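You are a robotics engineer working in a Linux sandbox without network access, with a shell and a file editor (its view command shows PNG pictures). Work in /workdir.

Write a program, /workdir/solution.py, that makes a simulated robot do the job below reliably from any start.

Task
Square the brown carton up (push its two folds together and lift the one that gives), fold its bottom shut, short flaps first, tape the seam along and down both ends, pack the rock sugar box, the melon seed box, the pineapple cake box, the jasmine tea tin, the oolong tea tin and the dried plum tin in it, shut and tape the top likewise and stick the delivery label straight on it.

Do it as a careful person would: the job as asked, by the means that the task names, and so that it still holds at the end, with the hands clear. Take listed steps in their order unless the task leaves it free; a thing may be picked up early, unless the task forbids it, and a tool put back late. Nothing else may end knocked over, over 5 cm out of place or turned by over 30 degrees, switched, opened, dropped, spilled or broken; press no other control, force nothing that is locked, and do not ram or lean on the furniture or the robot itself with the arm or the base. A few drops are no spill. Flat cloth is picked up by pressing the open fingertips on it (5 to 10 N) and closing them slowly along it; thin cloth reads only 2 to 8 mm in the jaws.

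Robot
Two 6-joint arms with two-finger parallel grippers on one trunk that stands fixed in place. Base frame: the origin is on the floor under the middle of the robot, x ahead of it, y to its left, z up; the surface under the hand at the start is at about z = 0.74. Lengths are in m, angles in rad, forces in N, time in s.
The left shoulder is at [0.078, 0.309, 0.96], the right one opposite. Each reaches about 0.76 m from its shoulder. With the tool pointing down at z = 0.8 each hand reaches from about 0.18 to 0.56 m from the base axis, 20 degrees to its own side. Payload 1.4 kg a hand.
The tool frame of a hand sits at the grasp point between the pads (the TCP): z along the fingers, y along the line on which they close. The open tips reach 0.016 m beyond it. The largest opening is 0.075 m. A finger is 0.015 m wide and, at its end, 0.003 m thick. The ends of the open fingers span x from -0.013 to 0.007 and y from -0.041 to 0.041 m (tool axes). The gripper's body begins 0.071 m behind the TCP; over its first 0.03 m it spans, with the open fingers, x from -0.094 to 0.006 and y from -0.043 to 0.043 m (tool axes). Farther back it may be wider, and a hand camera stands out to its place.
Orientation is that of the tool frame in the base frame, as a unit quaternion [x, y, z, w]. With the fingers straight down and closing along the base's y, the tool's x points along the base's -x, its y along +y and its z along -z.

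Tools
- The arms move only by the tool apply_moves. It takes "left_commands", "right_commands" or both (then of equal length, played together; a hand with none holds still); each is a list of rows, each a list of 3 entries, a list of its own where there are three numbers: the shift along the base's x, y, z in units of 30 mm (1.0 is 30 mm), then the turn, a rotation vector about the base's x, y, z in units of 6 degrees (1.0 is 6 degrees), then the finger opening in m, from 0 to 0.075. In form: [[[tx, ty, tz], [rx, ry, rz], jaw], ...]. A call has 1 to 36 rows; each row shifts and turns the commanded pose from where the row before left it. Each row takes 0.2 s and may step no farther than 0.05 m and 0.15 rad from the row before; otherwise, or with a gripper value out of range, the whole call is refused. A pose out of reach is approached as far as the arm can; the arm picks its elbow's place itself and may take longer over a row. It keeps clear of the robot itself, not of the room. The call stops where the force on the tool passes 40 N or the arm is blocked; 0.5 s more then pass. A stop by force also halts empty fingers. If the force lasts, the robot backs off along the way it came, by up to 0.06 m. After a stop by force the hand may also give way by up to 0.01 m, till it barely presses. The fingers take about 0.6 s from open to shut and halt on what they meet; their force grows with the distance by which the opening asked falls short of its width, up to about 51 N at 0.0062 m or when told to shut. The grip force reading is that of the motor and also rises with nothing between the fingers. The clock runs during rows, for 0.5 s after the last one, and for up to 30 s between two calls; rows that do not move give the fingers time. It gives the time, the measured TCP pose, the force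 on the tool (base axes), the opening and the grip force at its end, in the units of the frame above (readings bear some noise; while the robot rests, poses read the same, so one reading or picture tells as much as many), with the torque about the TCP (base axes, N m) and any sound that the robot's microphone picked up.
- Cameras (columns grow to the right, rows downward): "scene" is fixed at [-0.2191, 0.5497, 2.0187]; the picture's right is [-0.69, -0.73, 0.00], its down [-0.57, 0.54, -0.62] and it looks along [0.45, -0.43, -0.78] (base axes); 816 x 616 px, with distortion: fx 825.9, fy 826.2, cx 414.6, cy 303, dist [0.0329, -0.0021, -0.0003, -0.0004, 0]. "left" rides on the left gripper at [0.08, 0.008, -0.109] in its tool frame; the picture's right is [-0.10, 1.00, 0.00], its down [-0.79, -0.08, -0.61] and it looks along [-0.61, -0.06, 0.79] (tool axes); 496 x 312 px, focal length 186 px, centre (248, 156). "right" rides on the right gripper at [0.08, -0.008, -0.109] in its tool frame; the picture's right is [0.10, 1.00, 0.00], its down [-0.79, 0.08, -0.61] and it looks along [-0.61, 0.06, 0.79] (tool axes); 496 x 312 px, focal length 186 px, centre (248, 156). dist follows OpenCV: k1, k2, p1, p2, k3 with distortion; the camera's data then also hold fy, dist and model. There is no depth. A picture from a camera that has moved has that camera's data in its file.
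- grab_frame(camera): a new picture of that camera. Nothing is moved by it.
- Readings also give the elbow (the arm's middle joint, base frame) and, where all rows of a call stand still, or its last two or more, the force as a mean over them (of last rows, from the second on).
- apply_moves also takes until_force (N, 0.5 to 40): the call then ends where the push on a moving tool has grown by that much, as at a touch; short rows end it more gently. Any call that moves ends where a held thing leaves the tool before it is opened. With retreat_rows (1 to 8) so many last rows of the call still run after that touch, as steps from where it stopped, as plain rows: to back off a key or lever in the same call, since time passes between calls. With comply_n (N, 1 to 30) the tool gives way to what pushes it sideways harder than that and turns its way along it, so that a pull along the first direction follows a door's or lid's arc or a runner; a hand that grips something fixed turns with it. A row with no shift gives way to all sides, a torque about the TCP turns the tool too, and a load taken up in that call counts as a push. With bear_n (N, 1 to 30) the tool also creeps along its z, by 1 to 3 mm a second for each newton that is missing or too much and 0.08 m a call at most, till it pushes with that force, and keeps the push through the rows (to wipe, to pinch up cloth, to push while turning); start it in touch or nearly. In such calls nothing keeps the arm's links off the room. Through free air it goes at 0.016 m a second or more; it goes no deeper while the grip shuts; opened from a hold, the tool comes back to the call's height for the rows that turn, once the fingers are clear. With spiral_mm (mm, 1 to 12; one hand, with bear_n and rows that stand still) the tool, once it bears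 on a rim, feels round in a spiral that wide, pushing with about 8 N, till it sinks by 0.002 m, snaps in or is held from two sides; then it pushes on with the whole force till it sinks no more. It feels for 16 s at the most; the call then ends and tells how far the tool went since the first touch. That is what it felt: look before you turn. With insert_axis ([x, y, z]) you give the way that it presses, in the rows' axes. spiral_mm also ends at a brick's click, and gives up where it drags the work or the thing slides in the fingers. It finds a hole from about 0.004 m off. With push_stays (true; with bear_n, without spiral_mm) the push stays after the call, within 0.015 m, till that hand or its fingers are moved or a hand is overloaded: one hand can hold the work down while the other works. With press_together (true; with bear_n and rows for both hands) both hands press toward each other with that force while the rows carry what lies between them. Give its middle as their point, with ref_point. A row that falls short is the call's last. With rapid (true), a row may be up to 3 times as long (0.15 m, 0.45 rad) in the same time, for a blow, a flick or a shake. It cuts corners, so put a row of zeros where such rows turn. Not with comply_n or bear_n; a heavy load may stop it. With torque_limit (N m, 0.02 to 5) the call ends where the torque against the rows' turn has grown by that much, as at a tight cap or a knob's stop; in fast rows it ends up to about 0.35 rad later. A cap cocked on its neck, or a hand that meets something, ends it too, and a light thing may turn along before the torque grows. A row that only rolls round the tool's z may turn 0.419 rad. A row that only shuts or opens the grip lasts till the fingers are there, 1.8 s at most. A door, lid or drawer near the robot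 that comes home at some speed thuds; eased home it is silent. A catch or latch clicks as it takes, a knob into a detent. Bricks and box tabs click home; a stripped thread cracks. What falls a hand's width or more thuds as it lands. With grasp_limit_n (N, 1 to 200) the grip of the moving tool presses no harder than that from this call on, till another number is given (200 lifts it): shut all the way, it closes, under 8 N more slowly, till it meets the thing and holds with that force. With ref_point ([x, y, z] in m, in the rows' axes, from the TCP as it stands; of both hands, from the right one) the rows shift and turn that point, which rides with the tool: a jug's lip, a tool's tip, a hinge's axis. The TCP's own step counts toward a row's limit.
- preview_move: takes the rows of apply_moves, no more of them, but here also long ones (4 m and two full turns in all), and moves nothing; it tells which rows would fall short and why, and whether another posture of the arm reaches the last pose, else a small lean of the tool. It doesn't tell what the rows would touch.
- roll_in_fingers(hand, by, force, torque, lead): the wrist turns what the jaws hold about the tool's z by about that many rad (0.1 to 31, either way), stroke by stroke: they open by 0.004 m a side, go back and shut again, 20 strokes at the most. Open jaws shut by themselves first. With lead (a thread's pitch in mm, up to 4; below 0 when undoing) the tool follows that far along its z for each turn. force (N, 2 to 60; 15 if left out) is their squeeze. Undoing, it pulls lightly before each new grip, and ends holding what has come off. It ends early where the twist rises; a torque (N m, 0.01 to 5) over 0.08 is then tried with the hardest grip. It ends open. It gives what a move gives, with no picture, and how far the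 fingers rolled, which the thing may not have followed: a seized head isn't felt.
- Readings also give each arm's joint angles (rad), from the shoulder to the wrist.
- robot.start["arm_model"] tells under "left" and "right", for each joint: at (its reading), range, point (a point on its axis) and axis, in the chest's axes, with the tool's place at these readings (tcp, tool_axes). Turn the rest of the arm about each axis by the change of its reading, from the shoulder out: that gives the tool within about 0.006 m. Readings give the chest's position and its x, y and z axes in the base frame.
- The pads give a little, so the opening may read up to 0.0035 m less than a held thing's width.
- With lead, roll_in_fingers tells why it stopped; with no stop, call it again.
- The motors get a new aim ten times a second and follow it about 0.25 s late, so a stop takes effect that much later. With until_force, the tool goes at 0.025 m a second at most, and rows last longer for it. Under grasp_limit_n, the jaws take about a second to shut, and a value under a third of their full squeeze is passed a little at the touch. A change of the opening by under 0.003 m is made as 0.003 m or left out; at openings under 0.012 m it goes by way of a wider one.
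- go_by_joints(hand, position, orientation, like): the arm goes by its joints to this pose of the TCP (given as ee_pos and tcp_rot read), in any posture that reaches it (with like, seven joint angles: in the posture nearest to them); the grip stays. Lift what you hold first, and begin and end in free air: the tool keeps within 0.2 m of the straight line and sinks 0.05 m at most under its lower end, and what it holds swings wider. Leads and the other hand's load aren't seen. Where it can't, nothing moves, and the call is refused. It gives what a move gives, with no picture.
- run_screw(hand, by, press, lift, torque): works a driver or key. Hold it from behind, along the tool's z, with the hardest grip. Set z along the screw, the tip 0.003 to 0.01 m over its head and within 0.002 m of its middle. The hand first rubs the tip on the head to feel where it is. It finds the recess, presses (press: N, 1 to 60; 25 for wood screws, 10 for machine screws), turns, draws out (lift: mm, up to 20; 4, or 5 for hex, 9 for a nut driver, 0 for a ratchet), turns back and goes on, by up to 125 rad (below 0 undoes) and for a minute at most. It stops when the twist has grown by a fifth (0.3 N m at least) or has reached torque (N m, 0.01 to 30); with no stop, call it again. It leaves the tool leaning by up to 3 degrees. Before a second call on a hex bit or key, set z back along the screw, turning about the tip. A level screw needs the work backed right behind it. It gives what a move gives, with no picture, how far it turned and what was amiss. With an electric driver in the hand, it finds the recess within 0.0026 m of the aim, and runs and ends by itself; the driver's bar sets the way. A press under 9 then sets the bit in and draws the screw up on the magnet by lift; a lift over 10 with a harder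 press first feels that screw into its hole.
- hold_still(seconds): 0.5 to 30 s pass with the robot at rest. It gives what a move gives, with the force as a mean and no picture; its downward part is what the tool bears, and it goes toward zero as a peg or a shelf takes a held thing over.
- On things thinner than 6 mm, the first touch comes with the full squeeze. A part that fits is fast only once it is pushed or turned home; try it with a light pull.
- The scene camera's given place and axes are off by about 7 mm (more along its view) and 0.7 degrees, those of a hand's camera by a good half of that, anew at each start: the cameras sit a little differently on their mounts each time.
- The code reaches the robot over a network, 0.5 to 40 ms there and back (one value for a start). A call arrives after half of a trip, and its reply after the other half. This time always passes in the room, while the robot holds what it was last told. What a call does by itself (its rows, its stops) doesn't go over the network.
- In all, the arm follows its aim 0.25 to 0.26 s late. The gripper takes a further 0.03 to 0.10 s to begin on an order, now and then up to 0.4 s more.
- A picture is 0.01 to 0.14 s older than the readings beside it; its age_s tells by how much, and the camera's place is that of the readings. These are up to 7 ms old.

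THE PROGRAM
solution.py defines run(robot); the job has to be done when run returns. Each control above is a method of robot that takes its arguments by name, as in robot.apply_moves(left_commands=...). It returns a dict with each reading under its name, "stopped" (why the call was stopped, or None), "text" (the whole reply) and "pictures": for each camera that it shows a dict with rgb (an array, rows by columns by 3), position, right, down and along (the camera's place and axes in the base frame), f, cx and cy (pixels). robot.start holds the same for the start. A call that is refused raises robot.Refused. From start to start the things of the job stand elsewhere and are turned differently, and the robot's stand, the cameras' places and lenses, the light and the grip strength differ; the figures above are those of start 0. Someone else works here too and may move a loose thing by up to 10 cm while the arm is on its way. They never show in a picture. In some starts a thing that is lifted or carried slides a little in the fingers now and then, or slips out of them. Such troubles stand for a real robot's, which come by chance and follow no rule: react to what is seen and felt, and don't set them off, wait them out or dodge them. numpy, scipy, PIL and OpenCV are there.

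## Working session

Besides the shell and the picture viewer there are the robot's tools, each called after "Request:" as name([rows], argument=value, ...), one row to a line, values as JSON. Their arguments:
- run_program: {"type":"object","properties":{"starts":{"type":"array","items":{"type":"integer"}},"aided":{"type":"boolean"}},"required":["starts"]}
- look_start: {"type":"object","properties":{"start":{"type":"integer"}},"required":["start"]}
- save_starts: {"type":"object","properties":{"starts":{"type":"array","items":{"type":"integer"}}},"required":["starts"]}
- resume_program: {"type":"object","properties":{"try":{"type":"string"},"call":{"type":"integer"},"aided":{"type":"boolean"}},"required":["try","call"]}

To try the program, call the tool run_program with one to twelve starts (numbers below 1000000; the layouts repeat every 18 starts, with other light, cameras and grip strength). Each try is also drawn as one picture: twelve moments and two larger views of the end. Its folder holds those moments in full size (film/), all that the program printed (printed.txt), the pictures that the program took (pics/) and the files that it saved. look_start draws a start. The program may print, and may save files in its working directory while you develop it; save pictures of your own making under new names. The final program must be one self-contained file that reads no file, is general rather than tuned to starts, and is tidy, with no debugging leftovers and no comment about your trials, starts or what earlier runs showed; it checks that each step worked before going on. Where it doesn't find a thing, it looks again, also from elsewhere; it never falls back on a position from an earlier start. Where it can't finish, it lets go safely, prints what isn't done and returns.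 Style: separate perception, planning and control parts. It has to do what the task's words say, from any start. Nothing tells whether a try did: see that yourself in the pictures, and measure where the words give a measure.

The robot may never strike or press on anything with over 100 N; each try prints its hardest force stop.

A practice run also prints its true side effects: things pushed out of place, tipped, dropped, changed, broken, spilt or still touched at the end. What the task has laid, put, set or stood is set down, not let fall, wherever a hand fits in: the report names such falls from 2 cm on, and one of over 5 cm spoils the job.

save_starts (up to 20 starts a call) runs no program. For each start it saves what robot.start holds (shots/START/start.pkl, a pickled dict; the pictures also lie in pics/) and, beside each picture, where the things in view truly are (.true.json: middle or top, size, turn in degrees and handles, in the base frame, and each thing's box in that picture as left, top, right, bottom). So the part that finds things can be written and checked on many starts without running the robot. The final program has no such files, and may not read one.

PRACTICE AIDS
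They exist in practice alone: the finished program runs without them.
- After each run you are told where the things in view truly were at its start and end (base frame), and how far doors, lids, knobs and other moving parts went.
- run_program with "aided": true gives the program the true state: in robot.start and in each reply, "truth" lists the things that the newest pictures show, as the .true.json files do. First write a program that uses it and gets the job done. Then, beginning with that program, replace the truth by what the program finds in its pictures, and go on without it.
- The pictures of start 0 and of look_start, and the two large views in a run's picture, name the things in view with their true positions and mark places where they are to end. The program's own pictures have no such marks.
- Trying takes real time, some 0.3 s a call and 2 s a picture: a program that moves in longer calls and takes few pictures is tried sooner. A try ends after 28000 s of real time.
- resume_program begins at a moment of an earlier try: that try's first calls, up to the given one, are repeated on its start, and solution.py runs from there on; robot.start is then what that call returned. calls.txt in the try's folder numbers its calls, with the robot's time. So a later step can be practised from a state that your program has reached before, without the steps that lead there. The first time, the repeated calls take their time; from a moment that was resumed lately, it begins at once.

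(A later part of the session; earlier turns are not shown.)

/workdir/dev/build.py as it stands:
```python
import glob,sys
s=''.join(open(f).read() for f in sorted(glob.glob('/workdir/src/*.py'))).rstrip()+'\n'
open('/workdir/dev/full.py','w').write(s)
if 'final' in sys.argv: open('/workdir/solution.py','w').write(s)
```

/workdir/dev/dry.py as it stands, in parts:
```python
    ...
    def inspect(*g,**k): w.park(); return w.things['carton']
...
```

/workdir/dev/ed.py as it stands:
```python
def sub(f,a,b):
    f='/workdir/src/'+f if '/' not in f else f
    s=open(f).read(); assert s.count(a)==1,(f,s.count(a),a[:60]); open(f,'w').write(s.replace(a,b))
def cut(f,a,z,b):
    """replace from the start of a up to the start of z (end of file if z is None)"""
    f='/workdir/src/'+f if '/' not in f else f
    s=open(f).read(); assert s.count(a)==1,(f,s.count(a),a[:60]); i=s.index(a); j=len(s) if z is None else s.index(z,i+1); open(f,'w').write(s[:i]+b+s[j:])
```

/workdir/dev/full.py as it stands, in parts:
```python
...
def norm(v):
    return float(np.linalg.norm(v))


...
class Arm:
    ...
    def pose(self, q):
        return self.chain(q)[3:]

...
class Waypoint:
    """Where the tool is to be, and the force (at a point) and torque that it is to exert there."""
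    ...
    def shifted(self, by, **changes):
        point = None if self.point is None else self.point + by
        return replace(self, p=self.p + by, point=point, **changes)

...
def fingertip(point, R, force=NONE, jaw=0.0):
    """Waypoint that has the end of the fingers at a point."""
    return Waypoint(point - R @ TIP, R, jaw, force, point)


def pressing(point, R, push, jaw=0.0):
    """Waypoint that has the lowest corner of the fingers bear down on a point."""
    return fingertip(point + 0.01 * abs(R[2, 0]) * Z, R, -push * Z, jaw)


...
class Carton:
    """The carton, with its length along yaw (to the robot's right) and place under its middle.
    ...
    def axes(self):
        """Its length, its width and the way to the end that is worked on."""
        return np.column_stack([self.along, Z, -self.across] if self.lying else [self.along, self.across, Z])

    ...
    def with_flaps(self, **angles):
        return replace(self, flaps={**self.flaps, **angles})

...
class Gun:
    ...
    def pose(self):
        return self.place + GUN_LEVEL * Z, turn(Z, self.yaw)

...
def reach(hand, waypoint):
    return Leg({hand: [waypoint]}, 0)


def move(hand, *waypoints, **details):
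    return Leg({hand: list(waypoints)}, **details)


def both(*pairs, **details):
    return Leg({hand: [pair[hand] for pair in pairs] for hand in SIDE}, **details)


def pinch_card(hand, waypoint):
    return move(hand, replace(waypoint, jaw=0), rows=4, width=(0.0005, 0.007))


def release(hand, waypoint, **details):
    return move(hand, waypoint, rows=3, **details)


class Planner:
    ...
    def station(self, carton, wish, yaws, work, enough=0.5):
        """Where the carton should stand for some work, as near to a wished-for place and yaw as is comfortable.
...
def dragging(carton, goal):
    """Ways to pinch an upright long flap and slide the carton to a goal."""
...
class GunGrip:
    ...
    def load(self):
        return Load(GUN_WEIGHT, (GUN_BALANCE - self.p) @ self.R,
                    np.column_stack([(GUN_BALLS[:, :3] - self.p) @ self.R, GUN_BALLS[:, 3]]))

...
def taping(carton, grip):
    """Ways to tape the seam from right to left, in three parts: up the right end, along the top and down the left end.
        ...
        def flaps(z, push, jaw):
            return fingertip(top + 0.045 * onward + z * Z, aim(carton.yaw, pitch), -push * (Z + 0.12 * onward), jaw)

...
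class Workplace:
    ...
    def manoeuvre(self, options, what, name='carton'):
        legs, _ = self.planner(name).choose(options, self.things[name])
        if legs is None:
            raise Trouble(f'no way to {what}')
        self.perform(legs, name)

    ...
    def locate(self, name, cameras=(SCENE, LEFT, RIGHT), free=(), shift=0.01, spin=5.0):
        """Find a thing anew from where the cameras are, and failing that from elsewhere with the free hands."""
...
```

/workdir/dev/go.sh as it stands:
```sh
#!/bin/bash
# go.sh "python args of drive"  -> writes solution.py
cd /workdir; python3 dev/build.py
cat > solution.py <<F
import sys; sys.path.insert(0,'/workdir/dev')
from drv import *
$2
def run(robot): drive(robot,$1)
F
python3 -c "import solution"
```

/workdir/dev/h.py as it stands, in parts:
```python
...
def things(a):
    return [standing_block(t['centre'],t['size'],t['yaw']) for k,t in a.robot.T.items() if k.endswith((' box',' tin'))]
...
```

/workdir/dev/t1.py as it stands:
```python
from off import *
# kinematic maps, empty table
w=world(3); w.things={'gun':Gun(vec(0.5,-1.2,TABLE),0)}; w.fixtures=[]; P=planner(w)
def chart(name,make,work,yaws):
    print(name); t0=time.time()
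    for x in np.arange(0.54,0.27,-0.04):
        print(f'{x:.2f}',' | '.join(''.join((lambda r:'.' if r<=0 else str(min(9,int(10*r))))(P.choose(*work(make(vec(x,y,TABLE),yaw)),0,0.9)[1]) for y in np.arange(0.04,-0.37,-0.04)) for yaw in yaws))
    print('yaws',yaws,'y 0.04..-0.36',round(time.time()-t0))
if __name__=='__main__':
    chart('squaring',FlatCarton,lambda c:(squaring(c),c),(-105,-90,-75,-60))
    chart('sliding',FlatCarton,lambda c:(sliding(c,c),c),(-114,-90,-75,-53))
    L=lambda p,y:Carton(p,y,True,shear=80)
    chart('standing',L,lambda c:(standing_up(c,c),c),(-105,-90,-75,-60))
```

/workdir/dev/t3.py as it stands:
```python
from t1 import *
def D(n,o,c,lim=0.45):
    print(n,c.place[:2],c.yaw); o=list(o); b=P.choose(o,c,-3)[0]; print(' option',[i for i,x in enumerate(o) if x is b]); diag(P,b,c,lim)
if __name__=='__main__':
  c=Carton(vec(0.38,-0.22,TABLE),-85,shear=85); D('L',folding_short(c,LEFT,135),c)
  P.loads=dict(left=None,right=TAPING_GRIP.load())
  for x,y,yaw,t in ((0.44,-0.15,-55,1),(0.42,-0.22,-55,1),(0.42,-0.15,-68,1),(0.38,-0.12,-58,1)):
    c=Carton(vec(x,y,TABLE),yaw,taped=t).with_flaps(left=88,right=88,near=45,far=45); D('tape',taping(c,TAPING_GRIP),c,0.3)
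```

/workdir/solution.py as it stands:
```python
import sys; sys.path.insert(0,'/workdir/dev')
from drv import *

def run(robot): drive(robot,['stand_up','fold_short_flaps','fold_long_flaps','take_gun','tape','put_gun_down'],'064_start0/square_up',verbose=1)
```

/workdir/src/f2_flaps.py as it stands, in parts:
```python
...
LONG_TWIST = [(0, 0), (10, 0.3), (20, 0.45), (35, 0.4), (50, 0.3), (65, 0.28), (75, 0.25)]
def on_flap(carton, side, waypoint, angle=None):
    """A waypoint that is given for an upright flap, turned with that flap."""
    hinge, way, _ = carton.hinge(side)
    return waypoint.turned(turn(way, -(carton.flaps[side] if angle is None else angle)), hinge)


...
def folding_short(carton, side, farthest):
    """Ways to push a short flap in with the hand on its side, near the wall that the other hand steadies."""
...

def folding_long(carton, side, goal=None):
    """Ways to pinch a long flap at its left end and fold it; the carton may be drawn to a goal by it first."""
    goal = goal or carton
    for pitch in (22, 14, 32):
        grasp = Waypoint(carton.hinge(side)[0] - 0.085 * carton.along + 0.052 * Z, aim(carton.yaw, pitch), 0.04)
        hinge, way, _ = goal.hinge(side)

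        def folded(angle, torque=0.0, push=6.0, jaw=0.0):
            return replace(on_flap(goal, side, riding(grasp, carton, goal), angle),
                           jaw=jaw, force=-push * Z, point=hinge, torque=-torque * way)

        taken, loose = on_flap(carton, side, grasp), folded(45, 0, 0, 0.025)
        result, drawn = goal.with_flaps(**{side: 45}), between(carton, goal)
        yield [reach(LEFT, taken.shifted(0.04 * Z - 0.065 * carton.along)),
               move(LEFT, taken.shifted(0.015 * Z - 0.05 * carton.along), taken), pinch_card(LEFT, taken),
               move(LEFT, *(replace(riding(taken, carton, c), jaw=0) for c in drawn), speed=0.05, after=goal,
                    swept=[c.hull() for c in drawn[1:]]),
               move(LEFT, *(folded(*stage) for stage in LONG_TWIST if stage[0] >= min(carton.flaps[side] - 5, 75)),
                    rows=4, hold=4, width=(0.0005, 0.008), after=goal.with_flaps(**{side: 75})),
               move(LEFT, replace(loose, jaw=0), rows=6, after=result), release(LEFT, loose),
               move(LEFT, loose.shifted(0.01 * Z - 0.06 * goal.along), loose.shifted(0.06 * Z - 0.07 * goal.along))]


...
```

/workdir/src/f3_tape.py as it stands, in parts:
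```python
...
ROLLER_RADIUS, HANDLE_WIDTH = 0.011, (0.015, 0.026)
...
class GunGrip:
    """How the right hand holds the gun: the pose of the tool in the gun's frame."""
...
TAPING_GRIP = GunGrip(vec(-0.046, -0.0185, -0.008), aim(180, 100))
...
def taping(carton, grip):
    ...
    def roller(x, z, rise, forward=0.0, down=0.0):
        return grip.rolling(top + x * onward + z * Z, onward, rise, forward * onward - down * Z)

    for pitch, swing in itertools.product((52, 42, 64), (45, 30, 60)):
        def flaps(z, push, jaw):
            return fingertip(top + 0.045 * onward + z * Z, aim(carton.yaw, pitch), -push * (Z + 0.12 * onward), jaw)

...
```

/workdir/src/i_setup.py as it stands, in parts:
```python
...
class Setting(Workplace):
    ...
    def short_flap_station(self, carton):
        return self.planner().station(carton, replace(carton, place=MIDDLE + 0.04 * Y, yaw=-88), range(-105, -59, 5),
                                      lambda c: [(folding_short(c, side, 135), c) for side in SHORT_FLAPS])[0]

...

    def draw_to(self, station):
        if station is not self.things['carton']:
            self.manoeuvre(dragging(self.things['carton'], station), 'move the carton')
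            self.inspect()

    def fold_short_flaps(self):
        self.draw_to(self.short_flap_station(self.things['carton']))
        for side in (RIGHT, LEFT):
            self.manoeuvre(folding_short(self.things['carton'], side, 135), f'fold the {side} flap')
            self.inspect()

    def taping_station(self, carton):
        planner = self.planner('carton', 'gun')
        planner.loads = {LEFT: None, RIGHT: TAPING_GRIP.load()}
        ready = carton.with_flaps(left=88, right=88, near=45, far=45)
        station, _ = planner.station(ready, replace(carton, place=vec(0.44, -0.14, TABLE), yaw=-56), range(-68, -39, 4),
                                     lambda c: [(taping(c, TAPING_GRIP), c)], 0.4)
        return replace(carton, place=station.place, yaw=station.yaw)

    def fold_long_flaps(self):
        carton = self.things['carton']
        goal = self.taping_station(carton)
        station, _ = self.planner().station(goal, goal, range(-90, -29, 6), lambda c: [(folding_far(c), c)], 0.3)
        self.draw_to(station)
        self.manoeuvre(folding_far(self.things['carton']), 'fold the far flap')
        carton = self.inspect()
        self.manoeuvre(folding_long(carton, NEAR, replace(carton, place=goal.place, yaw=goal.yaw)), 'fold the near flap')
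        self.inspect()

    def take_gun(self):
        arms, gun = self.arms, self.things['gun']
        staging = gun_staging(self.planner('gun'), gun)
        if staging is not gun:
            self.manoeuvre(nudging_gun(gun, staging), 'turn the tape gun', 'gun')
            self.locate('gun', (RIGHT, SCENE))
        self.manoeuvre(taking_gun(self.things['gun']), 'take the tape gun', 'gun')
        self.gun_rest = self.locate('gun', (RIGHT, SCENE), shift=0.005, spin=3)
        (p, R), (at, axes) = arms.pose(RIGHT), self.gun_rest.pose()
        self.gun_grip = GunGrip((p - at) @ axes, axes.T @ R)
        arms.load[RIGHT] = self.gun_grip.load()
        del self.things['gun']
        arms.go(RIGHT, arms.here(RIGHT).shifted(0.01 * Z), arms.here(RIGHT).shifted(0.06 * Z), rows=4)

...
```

```bash
cd /workdir; cat > /tmp/e.py <<'E'
import sys; sys.path.insert(0,'/workdir/dev')
from ed import *
cut('f2_flaps.py','def folding_long(',None,'''def keeping_down(carton, side):
    """Ways for the right fingertip to keep a folded flap out of the way: the legs that press it and those that leave."""
    hinge, _, into = carton.hinge(side)
    spot, low, push = (hinge - 0.036 * carton.across, 95, 3) if side == RIGHT else (hinge + 0.06 * carton.along, 86, 7)
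    first = min(carton.flaps[side], 80) - 15
    for flip, pitch in ((0, 85), (180, 60), (0, 70), (180, 80)):
        def down(angle, share):
            return pressing(spot + 0.052 * (cos(angle) * Z + sin(angle) * into) + 0.002 * Z,
                            aim(carton.yaw + flip, pitch), share * push)

        above = down(max(first, 50), 0).shifted(0.075 * Z)
        yield ([reach(RIGHT, above), move(RIGHT, down(max(first, 50), 0).shifted(0.015 * Z), down((first + 2 * low) / 3, 0.6),
                                          down(low, 1), rows=4, after=carton.with_flaps(**{side: min(low, 88)}))],
               [move(RIGHT, down(low - 10, 0), above, rows=3)])


def folding_long(carton, side):
    """Ways to pinch a long flap at its left end and fold it, while the flap in its way is kept down."""
    kept = RIGHT if side == FAR else FAR
    hinge, way, _ = carton.hinge(side)
    for (press, leave), pitch in itertools.product(keeping_down(carton, kept), (20, 28, 36)):
        grasp = Waypoint(hinge - 0.089 * carton.along + 0.046 * Z, aim(carton.yaw, pitch), 0.04)

        def folded(angle, torque=0.0, push=6.0, jaw=0.0):
            return replace(on_flap(carton, side, grasp, angle), jaw=jaw, force=-push * Z, point=hinge, torque=-torque * way)

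        def state(angle):
            return carton.with_flaps(**{side: angle, kept: 88})

        taken, loose = on_flap(carton, side, grasp), folded(45, 0, 0, 0.025)
        yield [reach(LEFT, taken.shifted(0.04 * Z - 0.065 * carton.along)),
               move(LEFT, taken.shifted(0.015 * Z - 0.05 * carton.along), taken), pinch_card(LEFT, taken), *press,
               move(LEFT, *(folded(*stage) for stage in LONG_TWIST if stage[0] >= min(carton.flaps[side] - 5, 75)),
                    rows=4, hold=4, width=(0.0005, 0.008), slack=0.025, after=state(75)),
               move(LEFT, replace(loose, jaw=0), rows=6, after=state(45)), release(LEFT, loose),
               move(LEFT, loose.shifted(0.01 * Z - 0.06 * carton.along), loose.shifted(0.06 * Z - 0.07 * carton.along)),
               replace(leave[0], after=state(42).with_flaps(far=42 if side == FAR else 50))]


''')
sub('f2_flaps.py',"               [move(RIGHT, down(low - 10, 0), above, rows=3)])","               move(RIGHT, down(low - 10, 0), above, rows=3))")
sub('f2_flaps.py',"replace(leave[0],","replace(leave,")
sub('f2_flaps.py',"the legs that press it and those that leave","the legs that press it, and the last")
cut('i_setup.py','    def draw_to(','    def take_gun','''    def draw_to(self, station):
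        carton = self.things['carton']
        if norm(station.place - carton.place) > 0.006 or abs(station.yaw - carton.yaw) > 2:
            self.manoeuvre(dragging(carton, replace(carton, place=station.place, yaw=station.yaw)), 'move the carton')
            self.inspect()

    def fold_short_flaps(self):
        self.draw_to(self.short_flap_station(self.things['carton']))
        for side in (RIGHT, LEFT):
            self.manoeuvre(folding_short(self.things['carton'], side, 135), f'fold the {side} flap')
            self.inspect()

    def taping_station(self, carton):
        """Where the near flap can be folded and the seam taped."""
        planner = self.planner('carton', 'gun')
        planner.loads = {LEFT: None, RIGHT: TAPING_GRIP.load()}
        ready = carton.with_flaps(left=88, right=88, near=45, far=45)
        return planner.station(ready, replace(carton, place=vec(0.44, -0.16, TABLE), yaw=-56), range(-68, -39, 4),
                               lambda c: [(taping(c, TAPING_GRIP), c)], 0.4)[0]

    def fold_long_flaps(self):
        goal = self.taping_station(self.things['carton'])
        for side in (FAR, NEAR):
            carton = self.things['carton']
            self.draw_to(goal if side == NEAR else self.planner().station(
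                replace(carton, place=goal.place, yaw=goal.yaw), goal, range(-90, -29, 6),
                lambda c: [(folding_long(c, side), c)], 0.3)[0])
            self.manoeuvre(folding_long(self.things['carton'], side), f'fold the {side} flap')
            self.inspect()

''')
E
python3 /tmp/e.py; dev/go.sh "['fold_long_flaps','take_gun','tape','put_gun_down'],'067_start0/fold_short_flaps',verbose=1"; python3 dev/dry.py 067_start0/fold_short_flaps fold_long_flaps take_gun tape put_gun_down
```

```text
067_start0/fold_short_flaps move carton@.38,-.15,-86=1.0; fold far flap@.42,-.16,-48=.4; move carton@.42,-.16,-48=.6; fold near flap@.44,-.16,-48=.0; TROUBLE no way to fold the near flap in fold_long_flaps cpu 2
```

```bash
cd /workdir; cat > /tmp/a.py <<'E'
import sys; sys.path.insert(0,'/workdir/dev')
from t3 import *
for t in (0,1):
  c=Carton(vec(0.44,-0.16,TABLE),-48,taped=t).with_flaps(left=88,right=88,far=42); D('near',folding_long(c,NEAR),c,0.4)
E
python3 /tmp/a.py
```

```text
near [ 0.44 -0.16] -48
 option [6]
 leg 3 rightq -1.01 #0 q [ 18.  51.  13. 105. 108.  64.] aim [ 18.  51.  13. 105. 108.  64.]
 leg 4 rightq 0.31 #0 q [ 18.  40.  47.  83. 108.  64.] aim [ 18.  40.  47.  83. 108.  64.]
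 leg 9 rightq -1.01 #1 q [ 18.  51.  13. 105. 108.  64.] aim [ 18.  51.  13. 105. 108.  64.]
near [ 0.44 -0.16] -48
 option [7]
```

```bash
cd /workdir; cat > /tmp/e.py <<'E'
import sys; sys.path.insert(0,'/workdir/dev')
from ed import *
cut('f2_flaps.py','    hinge, _, into = carton.hinge(side)\n    spot','def folding_long','''    hinge, _, into = carton.hinge(side)
    if side == RIGHT:
        spot, low, push, clear = hinge - 0.036 * carton.across, 95, 3, 0.075
        holds = ((0, 85), (180, 60), (0, 70), (180, 80))
    else:
        spot, low, push, clear = hinge + 0.085 * carton.along, 86, 7, 0.035
        holds = ((0, 75), (0, 62), (0, 52))
    first = min(carton.flaps[side], 75)
    for flip, pitch in holds:
        def down(angle, share, up=0.0):
            return pressing(spot + 0.052 * (cos(angle) * Z + sin(angle) * into) + (0.002 + up) * Z,
                            aim(carton.yaw + flip, pitch), share * push)

        yield ([reach(RIGHT, down(first, 0, clear)),
                move(RIGHT, down(first, 0, 0.012), down((first + low) / 2, 0.6), down(low, 1), rows=4,
                     after=carton.with_flaps(**{side: 88}))],
               move(RIGHT, down(low - 10, 0), down(first, 0, clear), rows=3))


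''')
E
python3 /tmp/e.py; dev/go.sh "['fold_long_flaps','take_gun','tape','put_gun_down'],'067_start0/fold_short_flaps',verbose=1"; python3 dev/dry.py 067_start0/fold_short_flaps fold_long_flaps take_gun tape put_gun_down
```

```text
067_start0/fold_short_flaps move carton@.38,-.15,-86=.6; fold far flap@.44,-.16,-48=.4; fold near flap@.44,-.16,-48=.7; take tape gun@.43,-.60,5=.5; tape seam@.44,-.16,-48=.8 cpu 3
```

Request:
resume_program(try="067_start0", call=113, aided=true)

```text
start 0: the program ran to its end; ended at 453 s after 58 calls; force stops 0; side effects: tea carton back bottom is still touched; tea carton front bottom is still touched; tp gun is still touched; picture: runs/068_start0/film.png
truly, at the start (base frame, m): brown carton middle [0.411, -0.158, 0.742], turned -86.0 degrees; rock sugar box middle [0.603, 0.145, 0.758], turned 8.0 degrees; brown carton inside top [0.366, -0.162, 0.818], turned -86.0 degrees; melon seed box middle [0.45, 0.15, 0.759], turned 157.0 degrees; pineapple cake box middle [0.66, -0.007, 0.755], turned -118.0 degrees; jasmine tea tin middle [0.34, 0.171, 0.76], turned -101.0 degrees; oolong tea tin middle [0.47, 0.046, 0.76], turned 104.0 degrees; dried plum tin middle [0.544, 0.015, 0.757], turned -81.0 degrees; delivery label middle [0.629, -0.14, 0.815], turned -90.0 degrees; brown carton front bottom flap middle [0.322, -0.165, 0.742], turned to 0.0 degrees (shut 90.0, open 0.0); brown carton left bottom flap middle [0.324, -0.13, 0.748], turned to 0.0 degrees (shut 90.0, open 0.0); brown carton back bottom flap middle [0.333, -0.314, 0.751], turned to 0.0 degrees (shut 90.0, open 0.0); brown carton left wall middle [0.408, -0.123, 0.748], turned to 2.0 degrees (shut 90.0, open 0.0); brown carton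 back wall middle [0.422, -0.308, 0.751], turned to 178.0 degrees (shut 90.0, open 0.0); brown carton front top flap middle [0.5, -0.152, 0.742], turned to 0.0 degrees (shut 90.0, open 0.0); brown carton left top flap middle [0.493, -0.117, 0.748], turned to 0.0 degrees (shut 90.0, open 0.0)
truly, at the end (base frame, m): brown carton middle [0.361, -0.216, 0.866], turned -52.0 degrees; rock sugar box middle [0.603, 0.145, 0.758], turned 8.0 degrees; melon seed box middle [0.45, 0.15, 0.759], turned 157.0 degrees; pineapple cake box middle [0.66, -0.007, 0.755], turned -118.0 degrees; jasmine tea tin middle [0.34, 0.171, 0.76], turned -101.0 degrees; oolong tea tin middle [0.47, 0.046, 0.76], turned 104.0 degrees; dried plum tin middle [0.544, 0.015, 0.757], turned -81.0 degrees; delivery label middle [0.629, -0.14, 0.815], turned -90.0 degrees; brown carton left bottom flap middle [0.377, -0.11, 0.913], turned to 90.0 degrees (shut 90.0, open 0.0); brown carton front bottom flap middle [0.391, -0.193, 0.92], turned to 86.0 degrees (shut 90.0, open 0.0); brown carton back bottom flap middle [0.451, -0.145, 0.919], turned to 87.3 degrees (shut 90.0, open 0.0); red tape gun middle [0.542, -0.325, 1.043], turned 130.0 degrees; brown carton left wall middle [0.353, -0.08, 0.866], turned to 90.7 degrees (shut 90.0, open 0.0); brown carton back wall middle [0.481, -0.121, 0.866], turned to 89.3 degrees (shut 90.0, open 0.0); brown carton left top flap middle [0.353, -0.08, 0.781], turned to 0.0 degrees (shut 90.0, open 0.0); brown carton front top flap middle [0.361, -0.216, 0.778], turned to 0.6 degrees (shut 90.0, open 0.0)
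truly, parts that move: brown carton front bottom flap turns from 90 (shut) to 0 (open) degrees: 0 at the start, -4.5 to 86 on the way, 86 at the end; brown carton left bottom flap turns from 90 (shut) to 0 (open) degrees: 0 at the start, 0 to 150.2 on the way, 90 at the end; brown carton back bottom flap turns from 90 (shut) to 0 (open) degrees: 0 at the start, -0.1 to 87.3 on the way, 87.3 at the end; brown carton left wall turns from 90 (shut) to 0 (open) degrees: 2 at the start, 2 to 92.5 on the way, 90.7 at the end; brown carton back wall turns from 90 (shut) to 0 (open) degrees: 178 at the start, 87.5 to 178 on the way, 89.3 at the end; brown carton front top flap turns from 90 (shut) to 0 (open) degrees: 0 at the start, -0.3 to 1.9 on the way, 0.6 at the end; brown carton left top flap turns from 90 (shut) to 0 (open) degrees: 0 at the start, 0 to 0 on the way, 0 at the end; brown carton right bottom flap turns from 90 (shut) to 0 (open) degrees: -0 at the start, -0 to 137.1 on the way, 89.5 at the end
   3 [ 373 -207  867] y-49 t90 sh87 B 90 82 -0 0 T 0 -0 -0 1 l e[0 4 0] F[ 1 -2  1]
   saw [ 372 -207  866] y-49 sh88 89 81 -1 -1 | true [ 373 -207  866] y-49 t90 sh87 B 90 82 -0 0 T 0 -0 -0 1
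   4 [ 373 -207  866] y-49 t90 sh87 B 90 94 -0 -0 T 0 -0 -0 1 r e[-2 -2 -4] F[ 1 -1 -1]
   5 [ 373 -208  866] y-49 t90 sh88 B 90 94 -4 74 T 0 -0 -0 1 l e[ 1  0 -3] F[ 0 -1 -9]
   6 [ 372 -209  866] y-49 t90 sh87 B 90 94 -1 47 T 0 -0 -0 1 l e[ 2 -1 -2] F[-1  0  0]
   9 [ 372 -209  866] y-49 t90 sh87 B 90 93 -1 41 T 0 -0 -0 1 r e[-1 -2 -1] F[2 1 1]
   saw [ 372 -210  866] y-49 sh88 87 80 -2 41 | true [ 372 -209  866] y-49 t90 sh87 B 90 93 -1 41 T 0 -0 0 1
   4 [ 366 -214  866] y-50 t90 sh88 B 90 89 -2 66 T 0 -0 0 1 r e[13 12  0] F[-2 -2 -6]
   5 [ 364 -215  866] y-50 t90 sh88 B 90 90 74 85 T 0 -0 0 1 l e[-3 -4 -1] F[ 0  1 -7]
   6 [ 364 -214  866] y-51 t90 sh88 B 90 90 46 85 T 0 -0 0 1 l e[-4 -4 -1] F[ 1 -1 -1]
   9 [ 359 -218  866] y-53 t90 sh88 B 90 89 41 50 T 0 -0 0 1 r e[-1 -3 -1] F[3 2 1]
   saw [ 360 -219  866] y-52 sh89 85 86 39 49 | true [ 359 -218  866] y-53 t90 sh88 B 90 89 41 50 T 0 -0 2 1
fold_long_flaps call 156 cpu 4 [ 359 -218  866] y-53 t90 sh88 B 90 89 41 50 T 0 -0 2 1
   3 [ 359 -218  866] y-53 t90 sh88 B 90 89 41 50 T 0 -0 2 1 r e[ 1 -2  1] F[ 0  0 -1]
take_gun call 164 cpu 1 [ 359 -218  866] y-53 t90 sh88 B 90 89 41 50 T 0 -0 2 1
   3 [ 361 -217  866] y-53 t90 sh88 B 90 90 85 87 T 0 -0 2 1 l e[ 0 -6  2] F[  0   0 -11]
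   at leg 4 of 15 [ 361 -216  866] y-52 t90 sh91 B 90 90 86 87 T 0 -0 2 1 [-4.  3. -9.] 0.0219
TROUBLE the tape does not come off the roll | perform:2152 < manoeuvre:2162 < tape:2344 < attempt:2225 call 171
```

```bash
cd /workdir; ls runs/068_start0/film runs/068_start0/pics | tail -20; python3 - <<'E'
import sys; sys.path.insert(0,'/workdir/dev')
from h import *
d=pickle.load(open('/workdir/runs/068_start0/trouble.pkl','rb')); print(d['T']['red tape gun']); print(d['d']['gun_grip'], d['d']['gun_rest'],d['d']['things']['carton'])
d=pickle.load(open('/workdir/runs/068_start0/fold_long_flaps.pkl','rb')); print(d['T']['red tape gun'])
E
grep -l "sound='rip'\|rip" runs/04[0-2]_start0/solution.py; sed -n 1,200p runs/042_start0/solution.py | head -60
```

```text
10_426s.png
11_453s.png

runs/068_start0/pics:
155_right.json
155_right.png
156_scene.json
156_scene.png
173_right.json
173_right.png
174_scene.json
174_scene.png
190_right.json
190_right.png
191_scene.json
191_scene.png
198_right.json
198_right.png
199_scene.json
199_scene.png
{'name': 'red tape gun', 'centre': [0.542, -0.325, 1.043], 'size': [0.307, 0.125, 0.058], 'yaw': 130.0, 'tilt': 90, 'foot_top_z': [0.882, 1.205], 'handles': [[0.54, -0.323, 1.138]]}
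GunGrip(p=array([-0.042, -0.021, -0.007]), R=array([[ 0.983,  0.049,  0.177],
       [ 0.049, -0.999,  0.002],
       [ 0.177,  0.006, -0.984]])) Gun(place=array([ 0.426, -0.596,  0.74 ]), yaw=np.float64(14.476609168915687)) Carton(place=array([ 0.421, -0.172,  0.74 ]), yaw=np.float64(-51.64212318823694), lying=False, taped=False, shear=np.float64(88.93778977741026), flaps={'left': 90.0, 'right': 90.0, 'near': 90.0, 'far': 90.0})
{'name': 'red tape gun', 'centre': [0.433, -0.603, 0.769], 'size': [0.307, 0.125, 0.058], 'yaw': 5.0, 'tilt': 0, 'foot_top_z': [0.74, 0.798], 'handles': [[0.341, -0.628, 0.769]]}
import sys; sys.path.insert(0,'/workdir/dev')
from lib import *
def run(robot):
    b=restore(robot,'039_start0/b'); C=b.C; t=b.t; st=stepper(b); e=-t; f=np.cross(Z,e)
    R=aim(azim(e)-45,45); S=C+0.066*f+0.02*t
    b.play(left=dense(b,'left',[tip('left',S,R),tip('left',S+0.02*Z,R)],n=3))
    st(0.108,0.016,45,0,1,y=-0.005); st(0.135,0.016,35,0,0,y=-0.005); st(0.135,-0.008,30,0,0,y=-0.005)
    R=aim(azim(e)-25,55); S=C+0.035*f+0.025*t
    b.play(left=dense(b,'left',[tip('left',S+0.02*Z,R),tip('left',S,R,-13*Z)],n=6)); print(b.force('left'))
    b.go('right',n=1); checkpoint(b,'a')
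    for z,F in ((-0.008,2),(-0.008,4.5),(-0.03,4.5),(-0.055,4.5),(-0.08,4.5)): st(0.12,z,30,-F,0,z==-0.08,y=-0.005)
    for phi in (38,44,50,56,62): st(0.12,-0.08,phi,-4,0,y=-0.005)
    st(0.15,-0.08,55,0,0); st(0.17,0.03,70,0,0,n=8); st(0.1,0.08,70,0,0,1,n=8,y=0.1)
    b.go('right',n=1); checkpoint(b,'b')
```

```bash
cd /workdir; sed -n 1,40p runs/039_start0/solution.py | cut -c1-220; grep -n "def stepper" -A22 dev/lib.py | cut -c1-200; cat runs/039_start0/printed.txt | cut -c1-160 | head -30
```

```text
import sys; sys.path.insert(0,'/workdir/dev')
from lib import *
def run(robot):
    b=restore(robot,'038_start0/a'); C=b.C; t=b.t; st=stepper(b); e=-t; f=np.cross(Z,e); print(C)
    st(-0.135,-0.05,100,0,0); st(-0.128,-0.05,100,4,0); st(-0.128,-0.025,100,4,0); st(-0.128,0,100,4,0,1)
    st(-0.128,0.028,95,0,0); st(-0.10,0.025,90,0,0); st(-0.10,0.013,85,0,6)
    st(-0.075,0.013,80,1,7); st(-0.05,0.013,80,1,7,1)
    b.go('left',*b.pose('left'),n=4); b.go('left',b.cmd['left'][0]+0.05*Z+0.03*t)
    R=aim(azim(e)-45,45); S=C+0.066*f+0.02*t
    b.play(left=dense(b,'left',[tip('left',S+0.04*Z,R),tip('left',S,R,-7*Z)],n=8))
    checkpoint(b,'a')
    for x in (-0.025,0,0.025,0.05,0.075): st(x,0.013,75,1,7)
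    st(0.1,0.013,60,1,7,1); b.go('right',n=1); checkpoint(b,'b')
204:def stepper(b):
205-    h='right'; C=b.C; t=b.t; w=np.cross(Z,t)
206-    def st(x,z,phi,Ft,Fz,pic=0,n=4,y=0):
207-        b.call=lambda **k:(setattr(b,'r',b.robot.apply_moves(**k)),b.note(b.r),b.r)[2]
208-        b.play(right=dense(b,h,[gun_key(b,C+x*t+z*Z+y*w,t,phi,Ft*t-Fz*Z)],n=n)); del b.call
209-        r=roller(b)-C; F=b.force(h)+4.3*Z; G=b.pose(h)[1]@b.Rg.T; a=np.degrees(rotvec(G@gun_R(t,phi).T))
210-        s=' '.join(l for l in b.r['text'].split('\n') if 'heard' in l)+(b.r['stopped'] or '')
211-        if pic:
212-            b.grab('scene'); b.grab('left'); g=b.truth['red tape gun']; d=V(*g['centre'])-(roller(b)-G@ROLLER); d2=V(*g['handles'][0])-(roller(b)+G@(V(-0.094,-0.017,0)-ROLLER))
213-            s+=f' true-read c {d@t:.3f} {d@w:.3f} {d[2]:.3f} h {d2@t:.3f} {d2@w:.3f} {d2[2]:.3f}'
214-        print(f'{x*1e3:.0f} {z*1e3:.0f} {phi}: r {r@t*1e3:.0f} {r@w*1e3:.0f} {r[2]*1e3:.0f} a {a@t:.0f} {a@w:.0f} {a[2]:.0f} F {F@t:.1f} {F@w:.1f} {F[2]:.1f}',state(b,'FBF BBF').split(']')[1],s)
215-    return st
[ 0.4278 -0.1653  0.919 ]
-135 -50 100: r -139 -2 -52 a -0 1 0 F -0.8 -0.6 0.5  -44.0 90 FBF=90 BBF=90 
-128 -50 100: r -129 -1 -51 a -0 -0 1 F -4.2 0.0 0.0  -44.0 90 FBF=90 BBF=90 heard: rip
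-128 -25 100: r -129 -2 -31 a -0 0 1 F -2.7 1.1 -1.0  -44.0 90 FBF=90 BBF=90 heard: rip
-128 0 100: r -129 -2 -7 a -0 0 1 F -3.6 0.4 -0.8  -44.0 90 FBF=90 BBF=90 heard: rip true-read c 0.001 0.005 -0.004 h 0.000 -0.000 -0.005
-128 28 95: r -133 -4 23 a -0 0 0 F 0.6 0.4 -0.4  -44.0 90 FBF=90 BBF=90 
-100 25 90: r -103 -4 25 a -0 1 0 F -2.4 -1.1 1.1  -44.0 90 FBF=90 BBF=90 
-100 13 85: r -98 0 13 a 0 -0 -0 F -0.4 -0.2 6.7  -44.0 90 FBF=90 BBF=90 heard: rip
-75 13 80: r -73 -4 13 a -1 -0 0 F -0.2 -0.7 6.5  -44.0 90 FBF=90 BBF=90 heard: rip
-50 13 80: r -50 -5 13 a -1 0 0 F -1.1 0.2 6.1  -44.0 90 FBF=90 BBF=90 heard: rip true-read c 0.003 0.007 -0.003 h 0.002 0.001 -0.003
CHECKPOINT a call 284 t 466.9
-25 13 75: r -23 -4 13 a -0 -1 0 F -1.1 -0.5 7.2  -44.0 90 FBF=90 BBF=90 heard: rip
0 13 75: r -3 -5 13 a -1 0 0 F -0.9 0.4 7.2  -44.0 90 FBF=90 BBF=90 heard: rip
25 13 75: r 23 -4 13 a -0 0 0 F -1.2 0.1 7.8  -44.0 90 FBF=90 BBF=90 heard: rip
50 13 75: r 49 -5 13 a -1 -0 0 F -1.2 -0.3 6.8  -44.0 90 FBF=90 BBF=90 heard: rip
75 13 75: r 74 -5 13 a -1 0 0 F -0.9 -0.1 5.6  -44.0 90 FBF=90 BBF=90 heard: rip
100 13 60: r 105 -5 13 a -1 -1 0 F 0.3 -0.4 6.4  -44.0 90 FBF=90 BBF=90 heard: rip true-read c 0.002 0.010 -0.003 h 0.002 0.004 -0.004
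CHECKPOINT b call 293 t 475.5
```

```bash
cd /workdir; dev/go.sh "[exp],'068_start0/take_gun',verbose=1" "
def exp(w,a):
    c=w.things['carton']; g=w.gun_grip
    legs,_=w.planner().choose(taping(c,g),c); w.perform(legs[:4])
    top,o=c.top()+0.0008*Z,-c.along; end=HALF_LENGTH+BOARD/2+ROLLER_RADIUS
    def st(x,z,rise,f,d=0):
        a.sounds=[]; a.go(RIGHT,g.rolling(top+x*o+z*Z,o,rise,f*o-d*Z),rows=4)
        p,R=g.gun_pose(*a.pose(RIGHT)); r=(p+R@GUN_ROLLER-top)@c.axes(); t=a.robot.T['red tape gun']
        print(z,f,(r*1e3).round(),(a.force(RIGHT)@c.axes()).round(1),'true-bel',((np.array(t['centre'])-p)@c.axes()*1e3).round(),((np.array(t['handles'][0])-p-R@vec(-0.0938,-0.0169,0))@c.axes()*1e3).round(),tstate(w)[:30],a.sounds[-1:])
        return a.sounds
    st(-end,-0.052,100,0)
    for f in (3,4,5,6,7):
        if st(-end,-0.052,100,f) or st(-end,-0.046,100,f): break
    for z in (-0.035,-0.02,0): st(-end,z,100,f)
    a.picture('scene')
"
```

```text
(no output)
```

Request:
resume_program(try="068_start0", call=164, aided=true)

```text
start 0: the program ran to its end; ended at 466 s after 20 calls; force stops 0; side effects: tea carton back bottom is still touched; tea carton front bottom is still touched; tp gun is still touched; picture: runs/069_start0/film.png
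truly, at the start (base frame, m): brown carton middle [0.411, -0.158, 0.742], turned -86.0 degrees; rock sugar box middle [0.603, 0.145, 0.758], turned 8.0 degrees; brown carton inside top [0.366, -0.162, 0.818], turned -86.0 degrees; melon seed box middle [0.45, 0.15, 0.759], turned 157.0 degrees; pineapple cake box middle [0.66, -0.007, 0.755], turned -118.0 degrees; jasmine tea tin middle [0.34, 0.171, 0.76], turned -101.0 degrees; oolong tea tin middle [0.47, 0.046, 0.76], turned 104.0 degrees; dried plum tin middle [0.544, 0.015, 0.757], turned -81.0 degrees; delivery label middle [0.629, -0.14, 0.815], turned -90.0 degrees; brown carton front bottom flap middle [0.322, -0.165, 0.742], turned to 0.0 degrees (shut 90.0, open 0.0); brown carton left bottom flap middle [0.324, -0.13, 0.748], turned to 0.0 degrees (shut 90.0, open 0.0); brown carton back bottom flap middle [0.333, -0.314, 0.751], turned to 0.0 degrees (shut 90.0, open 0.0); brown carton left wall middle [0.408, -0.123, 0.748], turned to 2.0 degrees (shut 90.0, open 0.0); brown carton back wall middle [0.422, -0.308, 0.751], turned to 178.0 degrees (shut 90.0, open 0.0); brown carton front top flap middle [0.5, -0.152, 0.742], turned to 0.0 degrees (shut 90.0, open 0.0); brown carton left top flap middle [0.493, -0.117, 0.748], turned to 0.0 degrees (shut 90.0, open 0.0)
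truly, at the end (base frame, m): brown carton middle [0.344, -0.194, 0.866], turned -51.0 degrees; rock sugar box middle [0.603, 0.145, 0.758], turned 8.0 degrees; melon seed box middle [0.45, 0.15, 0.759], turned 157.0 degrees; pineapple cake box middle [0.66, -0.007, 0.755], turned -118.0 degrees; jasmine tea tin middle [0.34, 0.171, 0.76], turned -101.0 degrees; oolong tea tin middle [0.47, 0.046, 0.76], turned 104.0 degrees; dried plum tin middle [0.544, 0.015, 0.757], turned -81.0 degrees; delivery label middle [0.629, -0.14, 0.815], turned -90.0 degrees; brown carton front bottom flap middle [0.373, -0.17, 0.917], turned to 90.3 degrees (shut 90.0, open 0.0); brown carton back bottom flap middle [0.431, -0.118, 0.917], turned to 90.1 degrees (shut 90.0, open 0.0); brown carton left bottom flap middle [0.357, -0.086, 0.913], turned to 90.0 degrees (shut 90.0, open 0.0); red tape gun middle [0.531, -0.31, 1.035], turned 137.0 degrees; brown carton left wall middle [0.332, -0.057, 0.866], turned to 91.7 degrees (shut 90.0, open 0.0); brown carton front top flap middle [0.344, -0.194, 0.778], turned to 0.9 degrees (shut 90.0, open 0.0); brown carton left top flap middle [0.332, -0.057, 0.781], turned to 0.0 degrees (shut 90.0, open 0.0); label feeder middle [0.655, -0.14, 0.777], turned -90.0 degrees
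truly, parts that move: brown carton front bottom flap turns from 90 (shut) to 0 (open) degrees: 0 at the start, -4.5 to 90.3 on the way, 90.3 at the end; brown carton left bottom flap turns from 90 (shut) to 0 (open) degrees: 0 at the start, 0 to 90.2 on the way, 90 at the end; brown carton back bottom flap turns from 90 (shut) to 0 (open) degrees: 0 at the start, -0.1 to 90.1 on the way, 90.1 at the end; brown carton left wall turns from 90 (shut) to 0 (open) degrees: 2 at the start, 2 to 91.7 on the way, 91.7 at the end; brown carton back wall turns from 90 (shut) to 0 (open) degrees: 178 at the start, 88.3 to 178 on the way, 88.3 at the end; brown carton front top flap turns from 90 (shut) to 0 (open) degrees: 0 at the start, -0.4 to 1.9 on the way, 0.9 at the end; brown carton left top flap turns from 90 (shut) to 0 (open) degrees: 0 at the start, 0 to 0 on the way, 0 at the end; brown carton right bottom flap turns from 90 (shut) to 0 (open) degrees: 81.7 at the start, 81.7 to 94.4 on the way, 90 at the end
   3 [ 362 -216  866] y-53 t90 sh88 B 90 90 86 87 T 0 -0 2 1 l e[ 0 -5  1] F[  1  -2 -10]
-0.052 0 [127.  -2. -54.] [ 0.2 -0.1 -0.3] true-bel [0. 2. 0.] [-5.  1.  0.] [ 362 -216  866] y-53 t90 sh88 []
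-0.052 3 [117.  -3. -55.] [-0.4  1.   0.1] true-bel [1. 1. 1.] [-4.  1.  1.] [ 362 -216  866] y-53 t90 sh88 []
-0.046 3 [117.  -4. -52.] [-2.6 -0.2  0.5] true-bel [2. 1. 2.] [-4.  1.  1.] [ 362 -216  866] y-53 t90 sh88 []
-0.052 4 [116.  -3. -52.] [-4.   0.7  0. ] true-bel [2. 1. 1.] [-4.  0.  1.] [ 362 -216  866] y-53 t90 sh88 []
-0.046 4 [116.  -3. -50.] [-3.5  0.5  0.8] true-bel [2. 1. 1.] [-4.  1.  1.] [ 362 -216  866] y-53 t90 sh88 []
-0.052 5 [106.  -6. -53.] [-5.8  0.8 -0.8] true-bel [2. 2. 1.] [-4.  0.  1.] [ 358 -211  866] y-52 t90 sh91 []
-0.046 5 [105.  -7. -51.] [-3.8 -0.4  0.8] true-bel [3. 2. 2.] [-4.  0.  1.] [ 358 -211  866] y-52 t90 sh91 []
-0.052 6 [ 99.  -4. -52.] [-4.3  0.7 -1.3] true-bel [2. 2. 1.] [-3.  0.  2.] [ 354 -206  866] y-52 t90 sh91 []
-0.046 6 [ 99.  -5. -51.] [-4.  -0.4  0.5] true-bel [3. 0. 1.] [-3.  0.  1.] [ 354 -206  866] y-52 t90 sh91 []
-0.052 7 [ 82.  -8. -49.] [-3.8  0.6 -1.5] true-bel [2. 1. 1.] [-4. -0.  2.] [ 344 -194  866] y-51 t90 sh92 []
-0.046 7 [ 81.  -9. -48.] [-3.8  0.3  0.1] true-bel [3. 1. 2.] [-3.  1.  2.] [ 344 -194  866] y-51 t90 sh92 ['heard: rip']
-0.035 7 [ 82. -10. -39.] [-3.2  0.2  0.2] true-bel [2. 1. 2.] [-4.  0.  3.] [ 344 -194  866] y-51 t90 sh92 []
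-0.02 7 [ 82.  -9. -26.] [-3.9  0.3  0.7] true-bel [2. 1. 1.] [-4.  1.  2.] [ 344 -194  866] y-51 t90 sh92 ['heard: rip']
0 7 [82. -9. -6.] [-3.2 -0.7  0.5] true-bel [2. 1. 1.] [-4.  0.  2.] [ 344 -194  866] y-51 t90 sh92 []
exp call 184 cpu 1 [ 344 -194  866] y-51 t90 sh92 B 90 90 90 90 T 0 -0 2 1
```

```bash
cd /workdir
cat > /tmp/e.py <<'E'
import sys; sys.path.insert(0,'/workdir/dev')
from ed import *
cut('f3_tape.py',"        def flaps(z, push, jaw):",None,'''        def flaps(z, push, jaw=0.05, against=0.0):
            return fingertip(top + 0.045 * onward + z * Z, aim(carton.yaw, pitch), -push * Z - against * onward, jaw)

        def edge(push, across=0.064, up=0.0, against=0.0):
            spot = pressing(top + across * carton.across + 0.02 * onward + up * Z, aim(carton.yaw - swing, pitch - 4), push)
            return replace(spot, force=spot.force + against * onward)

        yield [
            reach(RIGHT, roller(-end - 0.035, 0.03, 100)), move(RIGHT, roller(-end - 0.02, -0.056, 100), exact=True),
            reach(LEFT, flaps(0.09, 0, OPEN)),
            move(LEFT, flaps(0.047, 0, OPEN), flaps(0.035, 3, 0.065, 0.4), flaps(0.02, 8, 0.05, 1), flaps(0.003, 12, 0.05, 1.4),
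                 rows=4, slack=0.015, after=shut),
            both(*({LEFT: flaps(0.003, 12, 0.05, against), RIGHT: roller(-end, z, 100, push)} for z, push, against in (
                (-0.056, 0, 1.4), (-0.056, 6.5, 3.5), (-0.038, 6.5, 3.5), (-0.019, 6.5, 3.5), (0, 6.5, 3.5), (0.002, 1, 1.4))),
                 rows=4, sound='rip'),
            move(RIGHT, roller(-end, 0.026, 95), roller(-0.1, 0.023, 90), roller(-0.1, ROLLER_RADIUS, 85, 0, 7),
                 *(roller(x, ROLLER_RADIUS, 80, 1, 7) for x in (-0.075, -0.05)), rows=4, sound='rip'),
            move(LEFT, flaps(0.005, 0), flaps(0.05, 0).shifted(0.03 * onward), rows=3),
            move(LEFT, edge(0, up=0.04), edge(0), edge(7), rows=4),
            move(RIGHT, *(roller(x, ROLLER_RADIUS, 75, 1, 7) for x in (-0.025, 0, 0.025, 0.05, 0.075)),
                 roller(0.1, ROLLER_RADIUS, 60, 1, 7), rows=4, sound='rip'),
            move(RIGHT, roller(0.108, 0.014, 45, 0, 1), roller(end + 0.013, 0.014, 35), roller(end + 0.013, -0.01, 30), rows=4),
            move(LEFT, edge(0), edge(0, up=0.02), edge(0, 0.035, 0.02), edge(0, 0.035), edge(13, 0.035), rows=3),
            both(*({LEFT: edge(13, 0.035, 0, against), RIGHT: roller(end, z, 30, -push)} for z, push, against in (
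                (-0.01, 2, 1), (-0.01, 6, 3), (-0.03, 6, 3), (-0.05, 6, 3), (-0.062, 6, 3))), rows=4, sound='rip'),
            move(RIGHT, *(roller(end, -0.062, rise, -5) for rise in (38, 44, 50, 56, 62)), rows=4),
            both({LEFT: edge(13, 0.035), RIGHT: roller(end + 0.025, -0.055, 52)}, rows=4),
            move(LEFT, edge(0, 0.035), edge(0, 0.06, 0.04), rows=3)]


''')
sub('i_setup.py',"""        self.gun_rest = self.locate('gun', (RIGHT, SCENE), shift=0.005, spin=3)
        (p, R), (at, axes) = arms.pose(RIGHT), self.gun_rest.pose()
        self.gun_grip = GunGrip((p - at) @ axes, axes.T @ R)
""","""        self.gun_rest, self.gun_grip = self.things['gun'], TAPING_GRIP
""")
E
python3 /tmp/e.py; dev/go.sh "['take_gun','tape','put_gun_down'],'068_start0/fold_long_flaps',verbose=2"; python3 dev/dry.py 068_start0/fold_long_flaps take_gun tape put_gun_down
```

```text
068_start0/fold_long_flaps take tape gun@.43,-.60,5=.5; tape seam@.42,-.17,-52=.6 cpu 1
```

Request:
resume_program(try="068_start0", call=156, aided=true)

```text
start 0: the program ran to its end; ended at 453 s after 12 calls; force stops 0; side effects: tea carton back bottom is still touched; tea carton front bottom is still touched; tp gun is still touched; picture: runs/070_start0/film.png
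truly, at the start (base frame, m): brown carton middle [0.411, -0.158, 0.742], turned -86.0 degrees; rock sugar box middle [0.603, 0.145, 0.758], turned 8.0 degrees; brown carton inside top [0.366, -0.162, 0.818], turned -86.0 degrees; melon seed box middle [0.45, 0.15, 0.759], turned 157.0 degrees; pineapple cake box middle [0.66, -0.007, 0.755], turned -118.0 degrees; jasmine tea tin middle [0.34, 0.171, 0.76], turned -101.0 degrees; oolong tea tin middle [0.47, 0.046, 0.76], turned 104.0 degrees; dried plum tin middle [0.544, 0.015, 0.757], turned -81.0 degrees; delivery label middle [0.629, -0.14, 0.815], turned -90.0 degrees; brown carton front bottom flap middle [0.322, -0.165, 0.742], turned to 0.0 degrees (shut 90.0, open 0.0); brown carton left bottom flap middle [0.324, -0.13, 0.748], turned to 0.0 degrees (shut 90.0, open 0.0); brown carton back bottom flap middle [0.333, -0.314, 0.751], turned to 0.0 degrees (shut 90.0, open 0.0); brown carton left wall middle [0.408, -0.123, 0.748], turned to 2.0 degrees (shut 90.0, open 0.0); brown carton back wall middle [0.422, -0.308, 0.751], turned to 178.0 degrees (shut 90.0, open 0.0); brown carton front top flap middle [0.5, -0.152, 0.742], turned to 0.0 degrees (shut 90.0, open 0.0); brown carton left top flap middle [0.493, -0.117, 0.748], turned to 0.0 degrees (shut 90.0, open 0.0)
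truly, at the end (base frame, m): brown carton middle [0.337, -0.188, 0.866], turned -51.0 degrees; rock sugar box middle [0.603, 0.145, 0.758], turned 8.0 degrees; melon seed box middle [0.45, 0.15, 0.759], turned 157.0 degrees; pineapple cake box middle [0.66, -0.007, 0.755], turned -118.0 degrees; jasmine tea tin middle [0.34, 0.171, 0.76], turned -101.0 degrees; oolong tea tin middle [0.47, 0.046, 0.76], turned 104.0 degrees; dried plum tin middle [0.544, 0.015, 0.757], turned -81.0 degrees; delivery label middle [0.629, -0.14, 0.815], turned -90.0 degrees; brown carton front bottom flap middle [0.367, -0.164, 0.917], turned to 90.3 degrees (shut 90.0, open 0.0); brown carton back bottom flap middle [0.427, -0.115, 0.917], turned to 90.0 degrees (shut 90.0, open 0.0); brown carton left bottom flap middle [0.351, -0.082, 0.913], turned to 90.0 degrees (shut 90.0, open 0.0); red tape gun middle [0.541, -0.318, 1.049], turned 131.0 degrees; brown carton left wall middle [0.327, -0.053, 0.866], turned to 90.1 degrees (shut 90.0, open 0.0); brown carton front top flap middle [0.338, -0.188, 0.778], turned to 0.7 degrees (shut 90.0, open 0.0); brown carton left top flap middle [0.327, -0.053, 0.781], turned to 0.0 degrees (shut 90.0, open 0.0); label feeder middle [0.655, -0.14, 0.777], turned -90.0 degrees
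truly, parts that move: brown carton front bottom flap turns from 90 (shut) to 0 (open) degrees: 0 at the start, -4.5 to 90.3 on the way, 90.3 at the end; brown carton left bottom flap turns from 90 (shut) to 0 (open) degrees: 0 at the start, 0 to 90.2 on the way, 90 at the end; brown carton back bottom flap turns from 90 (shut) to 0 (open) degrees: 0 at the start, -0.1 to 90.1 on the way, 90 at the end; brown carton left wall turns from 90 (shut) to 0 (open) degrees: 2 at the start, 2 to 90.1 on the way, 90.1 at the end; brown carton back wall turns from 90 (shut) to 0 (open) degrees: 178 at the start, 89.9 to 178 on the way, 89.9 at the end; brown carton front top flap turns from 90 (shut) to 0 (open) degrees: 0 at the start, -0.4 to 1.9 on the way, 0.7 at the end; brown carton left top flap turns from 90 (shut) to 0 (open) degrees: 0 at the start, 0 to 0 on the way, 0 at the end; brown carton right bottom flap turns from 90 (shut) to 0 (open) degrees: 81.7 at the start, 81.7 to 94.4 on the way, 90 at the end
   1 [ 359 -218  866] y-53 t90 sh88 B 90 89 41 50 T 0 -0 2 1 r e[0 0 0] F[ 0 -1  0]
   2 [ 359 -218  866] y-53 t90 sh88 B 90 89 41 50 T 0 -0 2 1 r e[0 0 1] F[0 0 0]
   3 [ 359 -218  866] y-53 t90 sh88 B 90 89 41 50 T 0 -0 2 1 r e[ 1 -3  2] F[ 0  0 -2]
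take_gun call 162 cpu 0 [ 359 -218  866] y-53 t90 sh88 B 90 89 41 50 T 0 -0 2 1
   1 [ 359 -218  866] y-53 t90 sh88 B 90 89 41 50 T 0 -0 2 1 r e[0 0 1] F[0 0 0]
   3 [ 362 -216  866] y-53 t90 sh88 B 90 90 90 90 T 0 -0 2 1 l e[-1 -2 -3] F[  0   0 -10]
   at leg 4 of 15 [ 337 -188  866] y-51 t90 sh90 B 90 90 90 90 T 0 -0 2 1 [ 2. -5. -3.] [-5.  6. -7.] 0.05 0.0219
TROUBLE the tape does not come off the roll | perform:2154 < manoeuvre:2164 < tape:2344 < attempt:2227 call 168
```

```bash
cd /workdir; dev/go.sh "[exp],'070_start0/take_gun',verbose=1" "
def exp(w,a):
    c=w.things['carton']; g=w.gun_grip
    legs,_=w.planner().choose(taping(c,g),c); w.perform(legs[:4]); L=legs[3].chains[LEFT][-1]; print(np.degrees(np.arcsin(L.R[2,2])))
    top,o=c.top()+0.0008*Z,-c.along; end=HALF_LENGTH+BOARD/2+ROLLER_RADIUS; c0=np.array(a.robot.T['brown carton']['centre'])
    def st(z,f,N,ag=1.4):
        a.sounds=[]; a.follow(0.1,4,right=[g.rolling(top-end*o+z*Z,o,100,f*o)],left=[replace(L,force=-N*Z-ag*o)])
        p,R=g.gun_pose(*a.pose(RIGHT)); r=(p+R@GUN_ROLLER-top)@c.axes(); t=a.robot.T['red tape gun']
        print(z,f,N,'roller',(r*1e3).round(),(a.force(RIGHT)@c.axes()).round(1),'left',((a.tip(LEFT)-L.point)@c.axes()*1e3).round(),(a.force(LEFT)@c.axes()).round(1),'carton',((a.robot.T['brown carton']['centre']-c0)@c.axes()*1e3).round(),'gun',((np.array(t['centre'])-p)@c.axes()*1e3).round(),((np.array(t['handles'][0])-p-R@vec(-0.0938,-0.0169,0))@c.axes()*1e3).round(),a.sounds[-1:])
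        return a.sounds
    st(-0.056,0,12); st(-0.056,0,20)
    for f in (2.5,3.5,4.5,5.5,6.5):
        if st(-0.056,f,20) or st(-0.026,f,20): break
    for z in (-0.025,-0.01,0): st(z,f,20)
    for f in (7,8,9): st(0,f,20)
"
```

```text
(no output)
```

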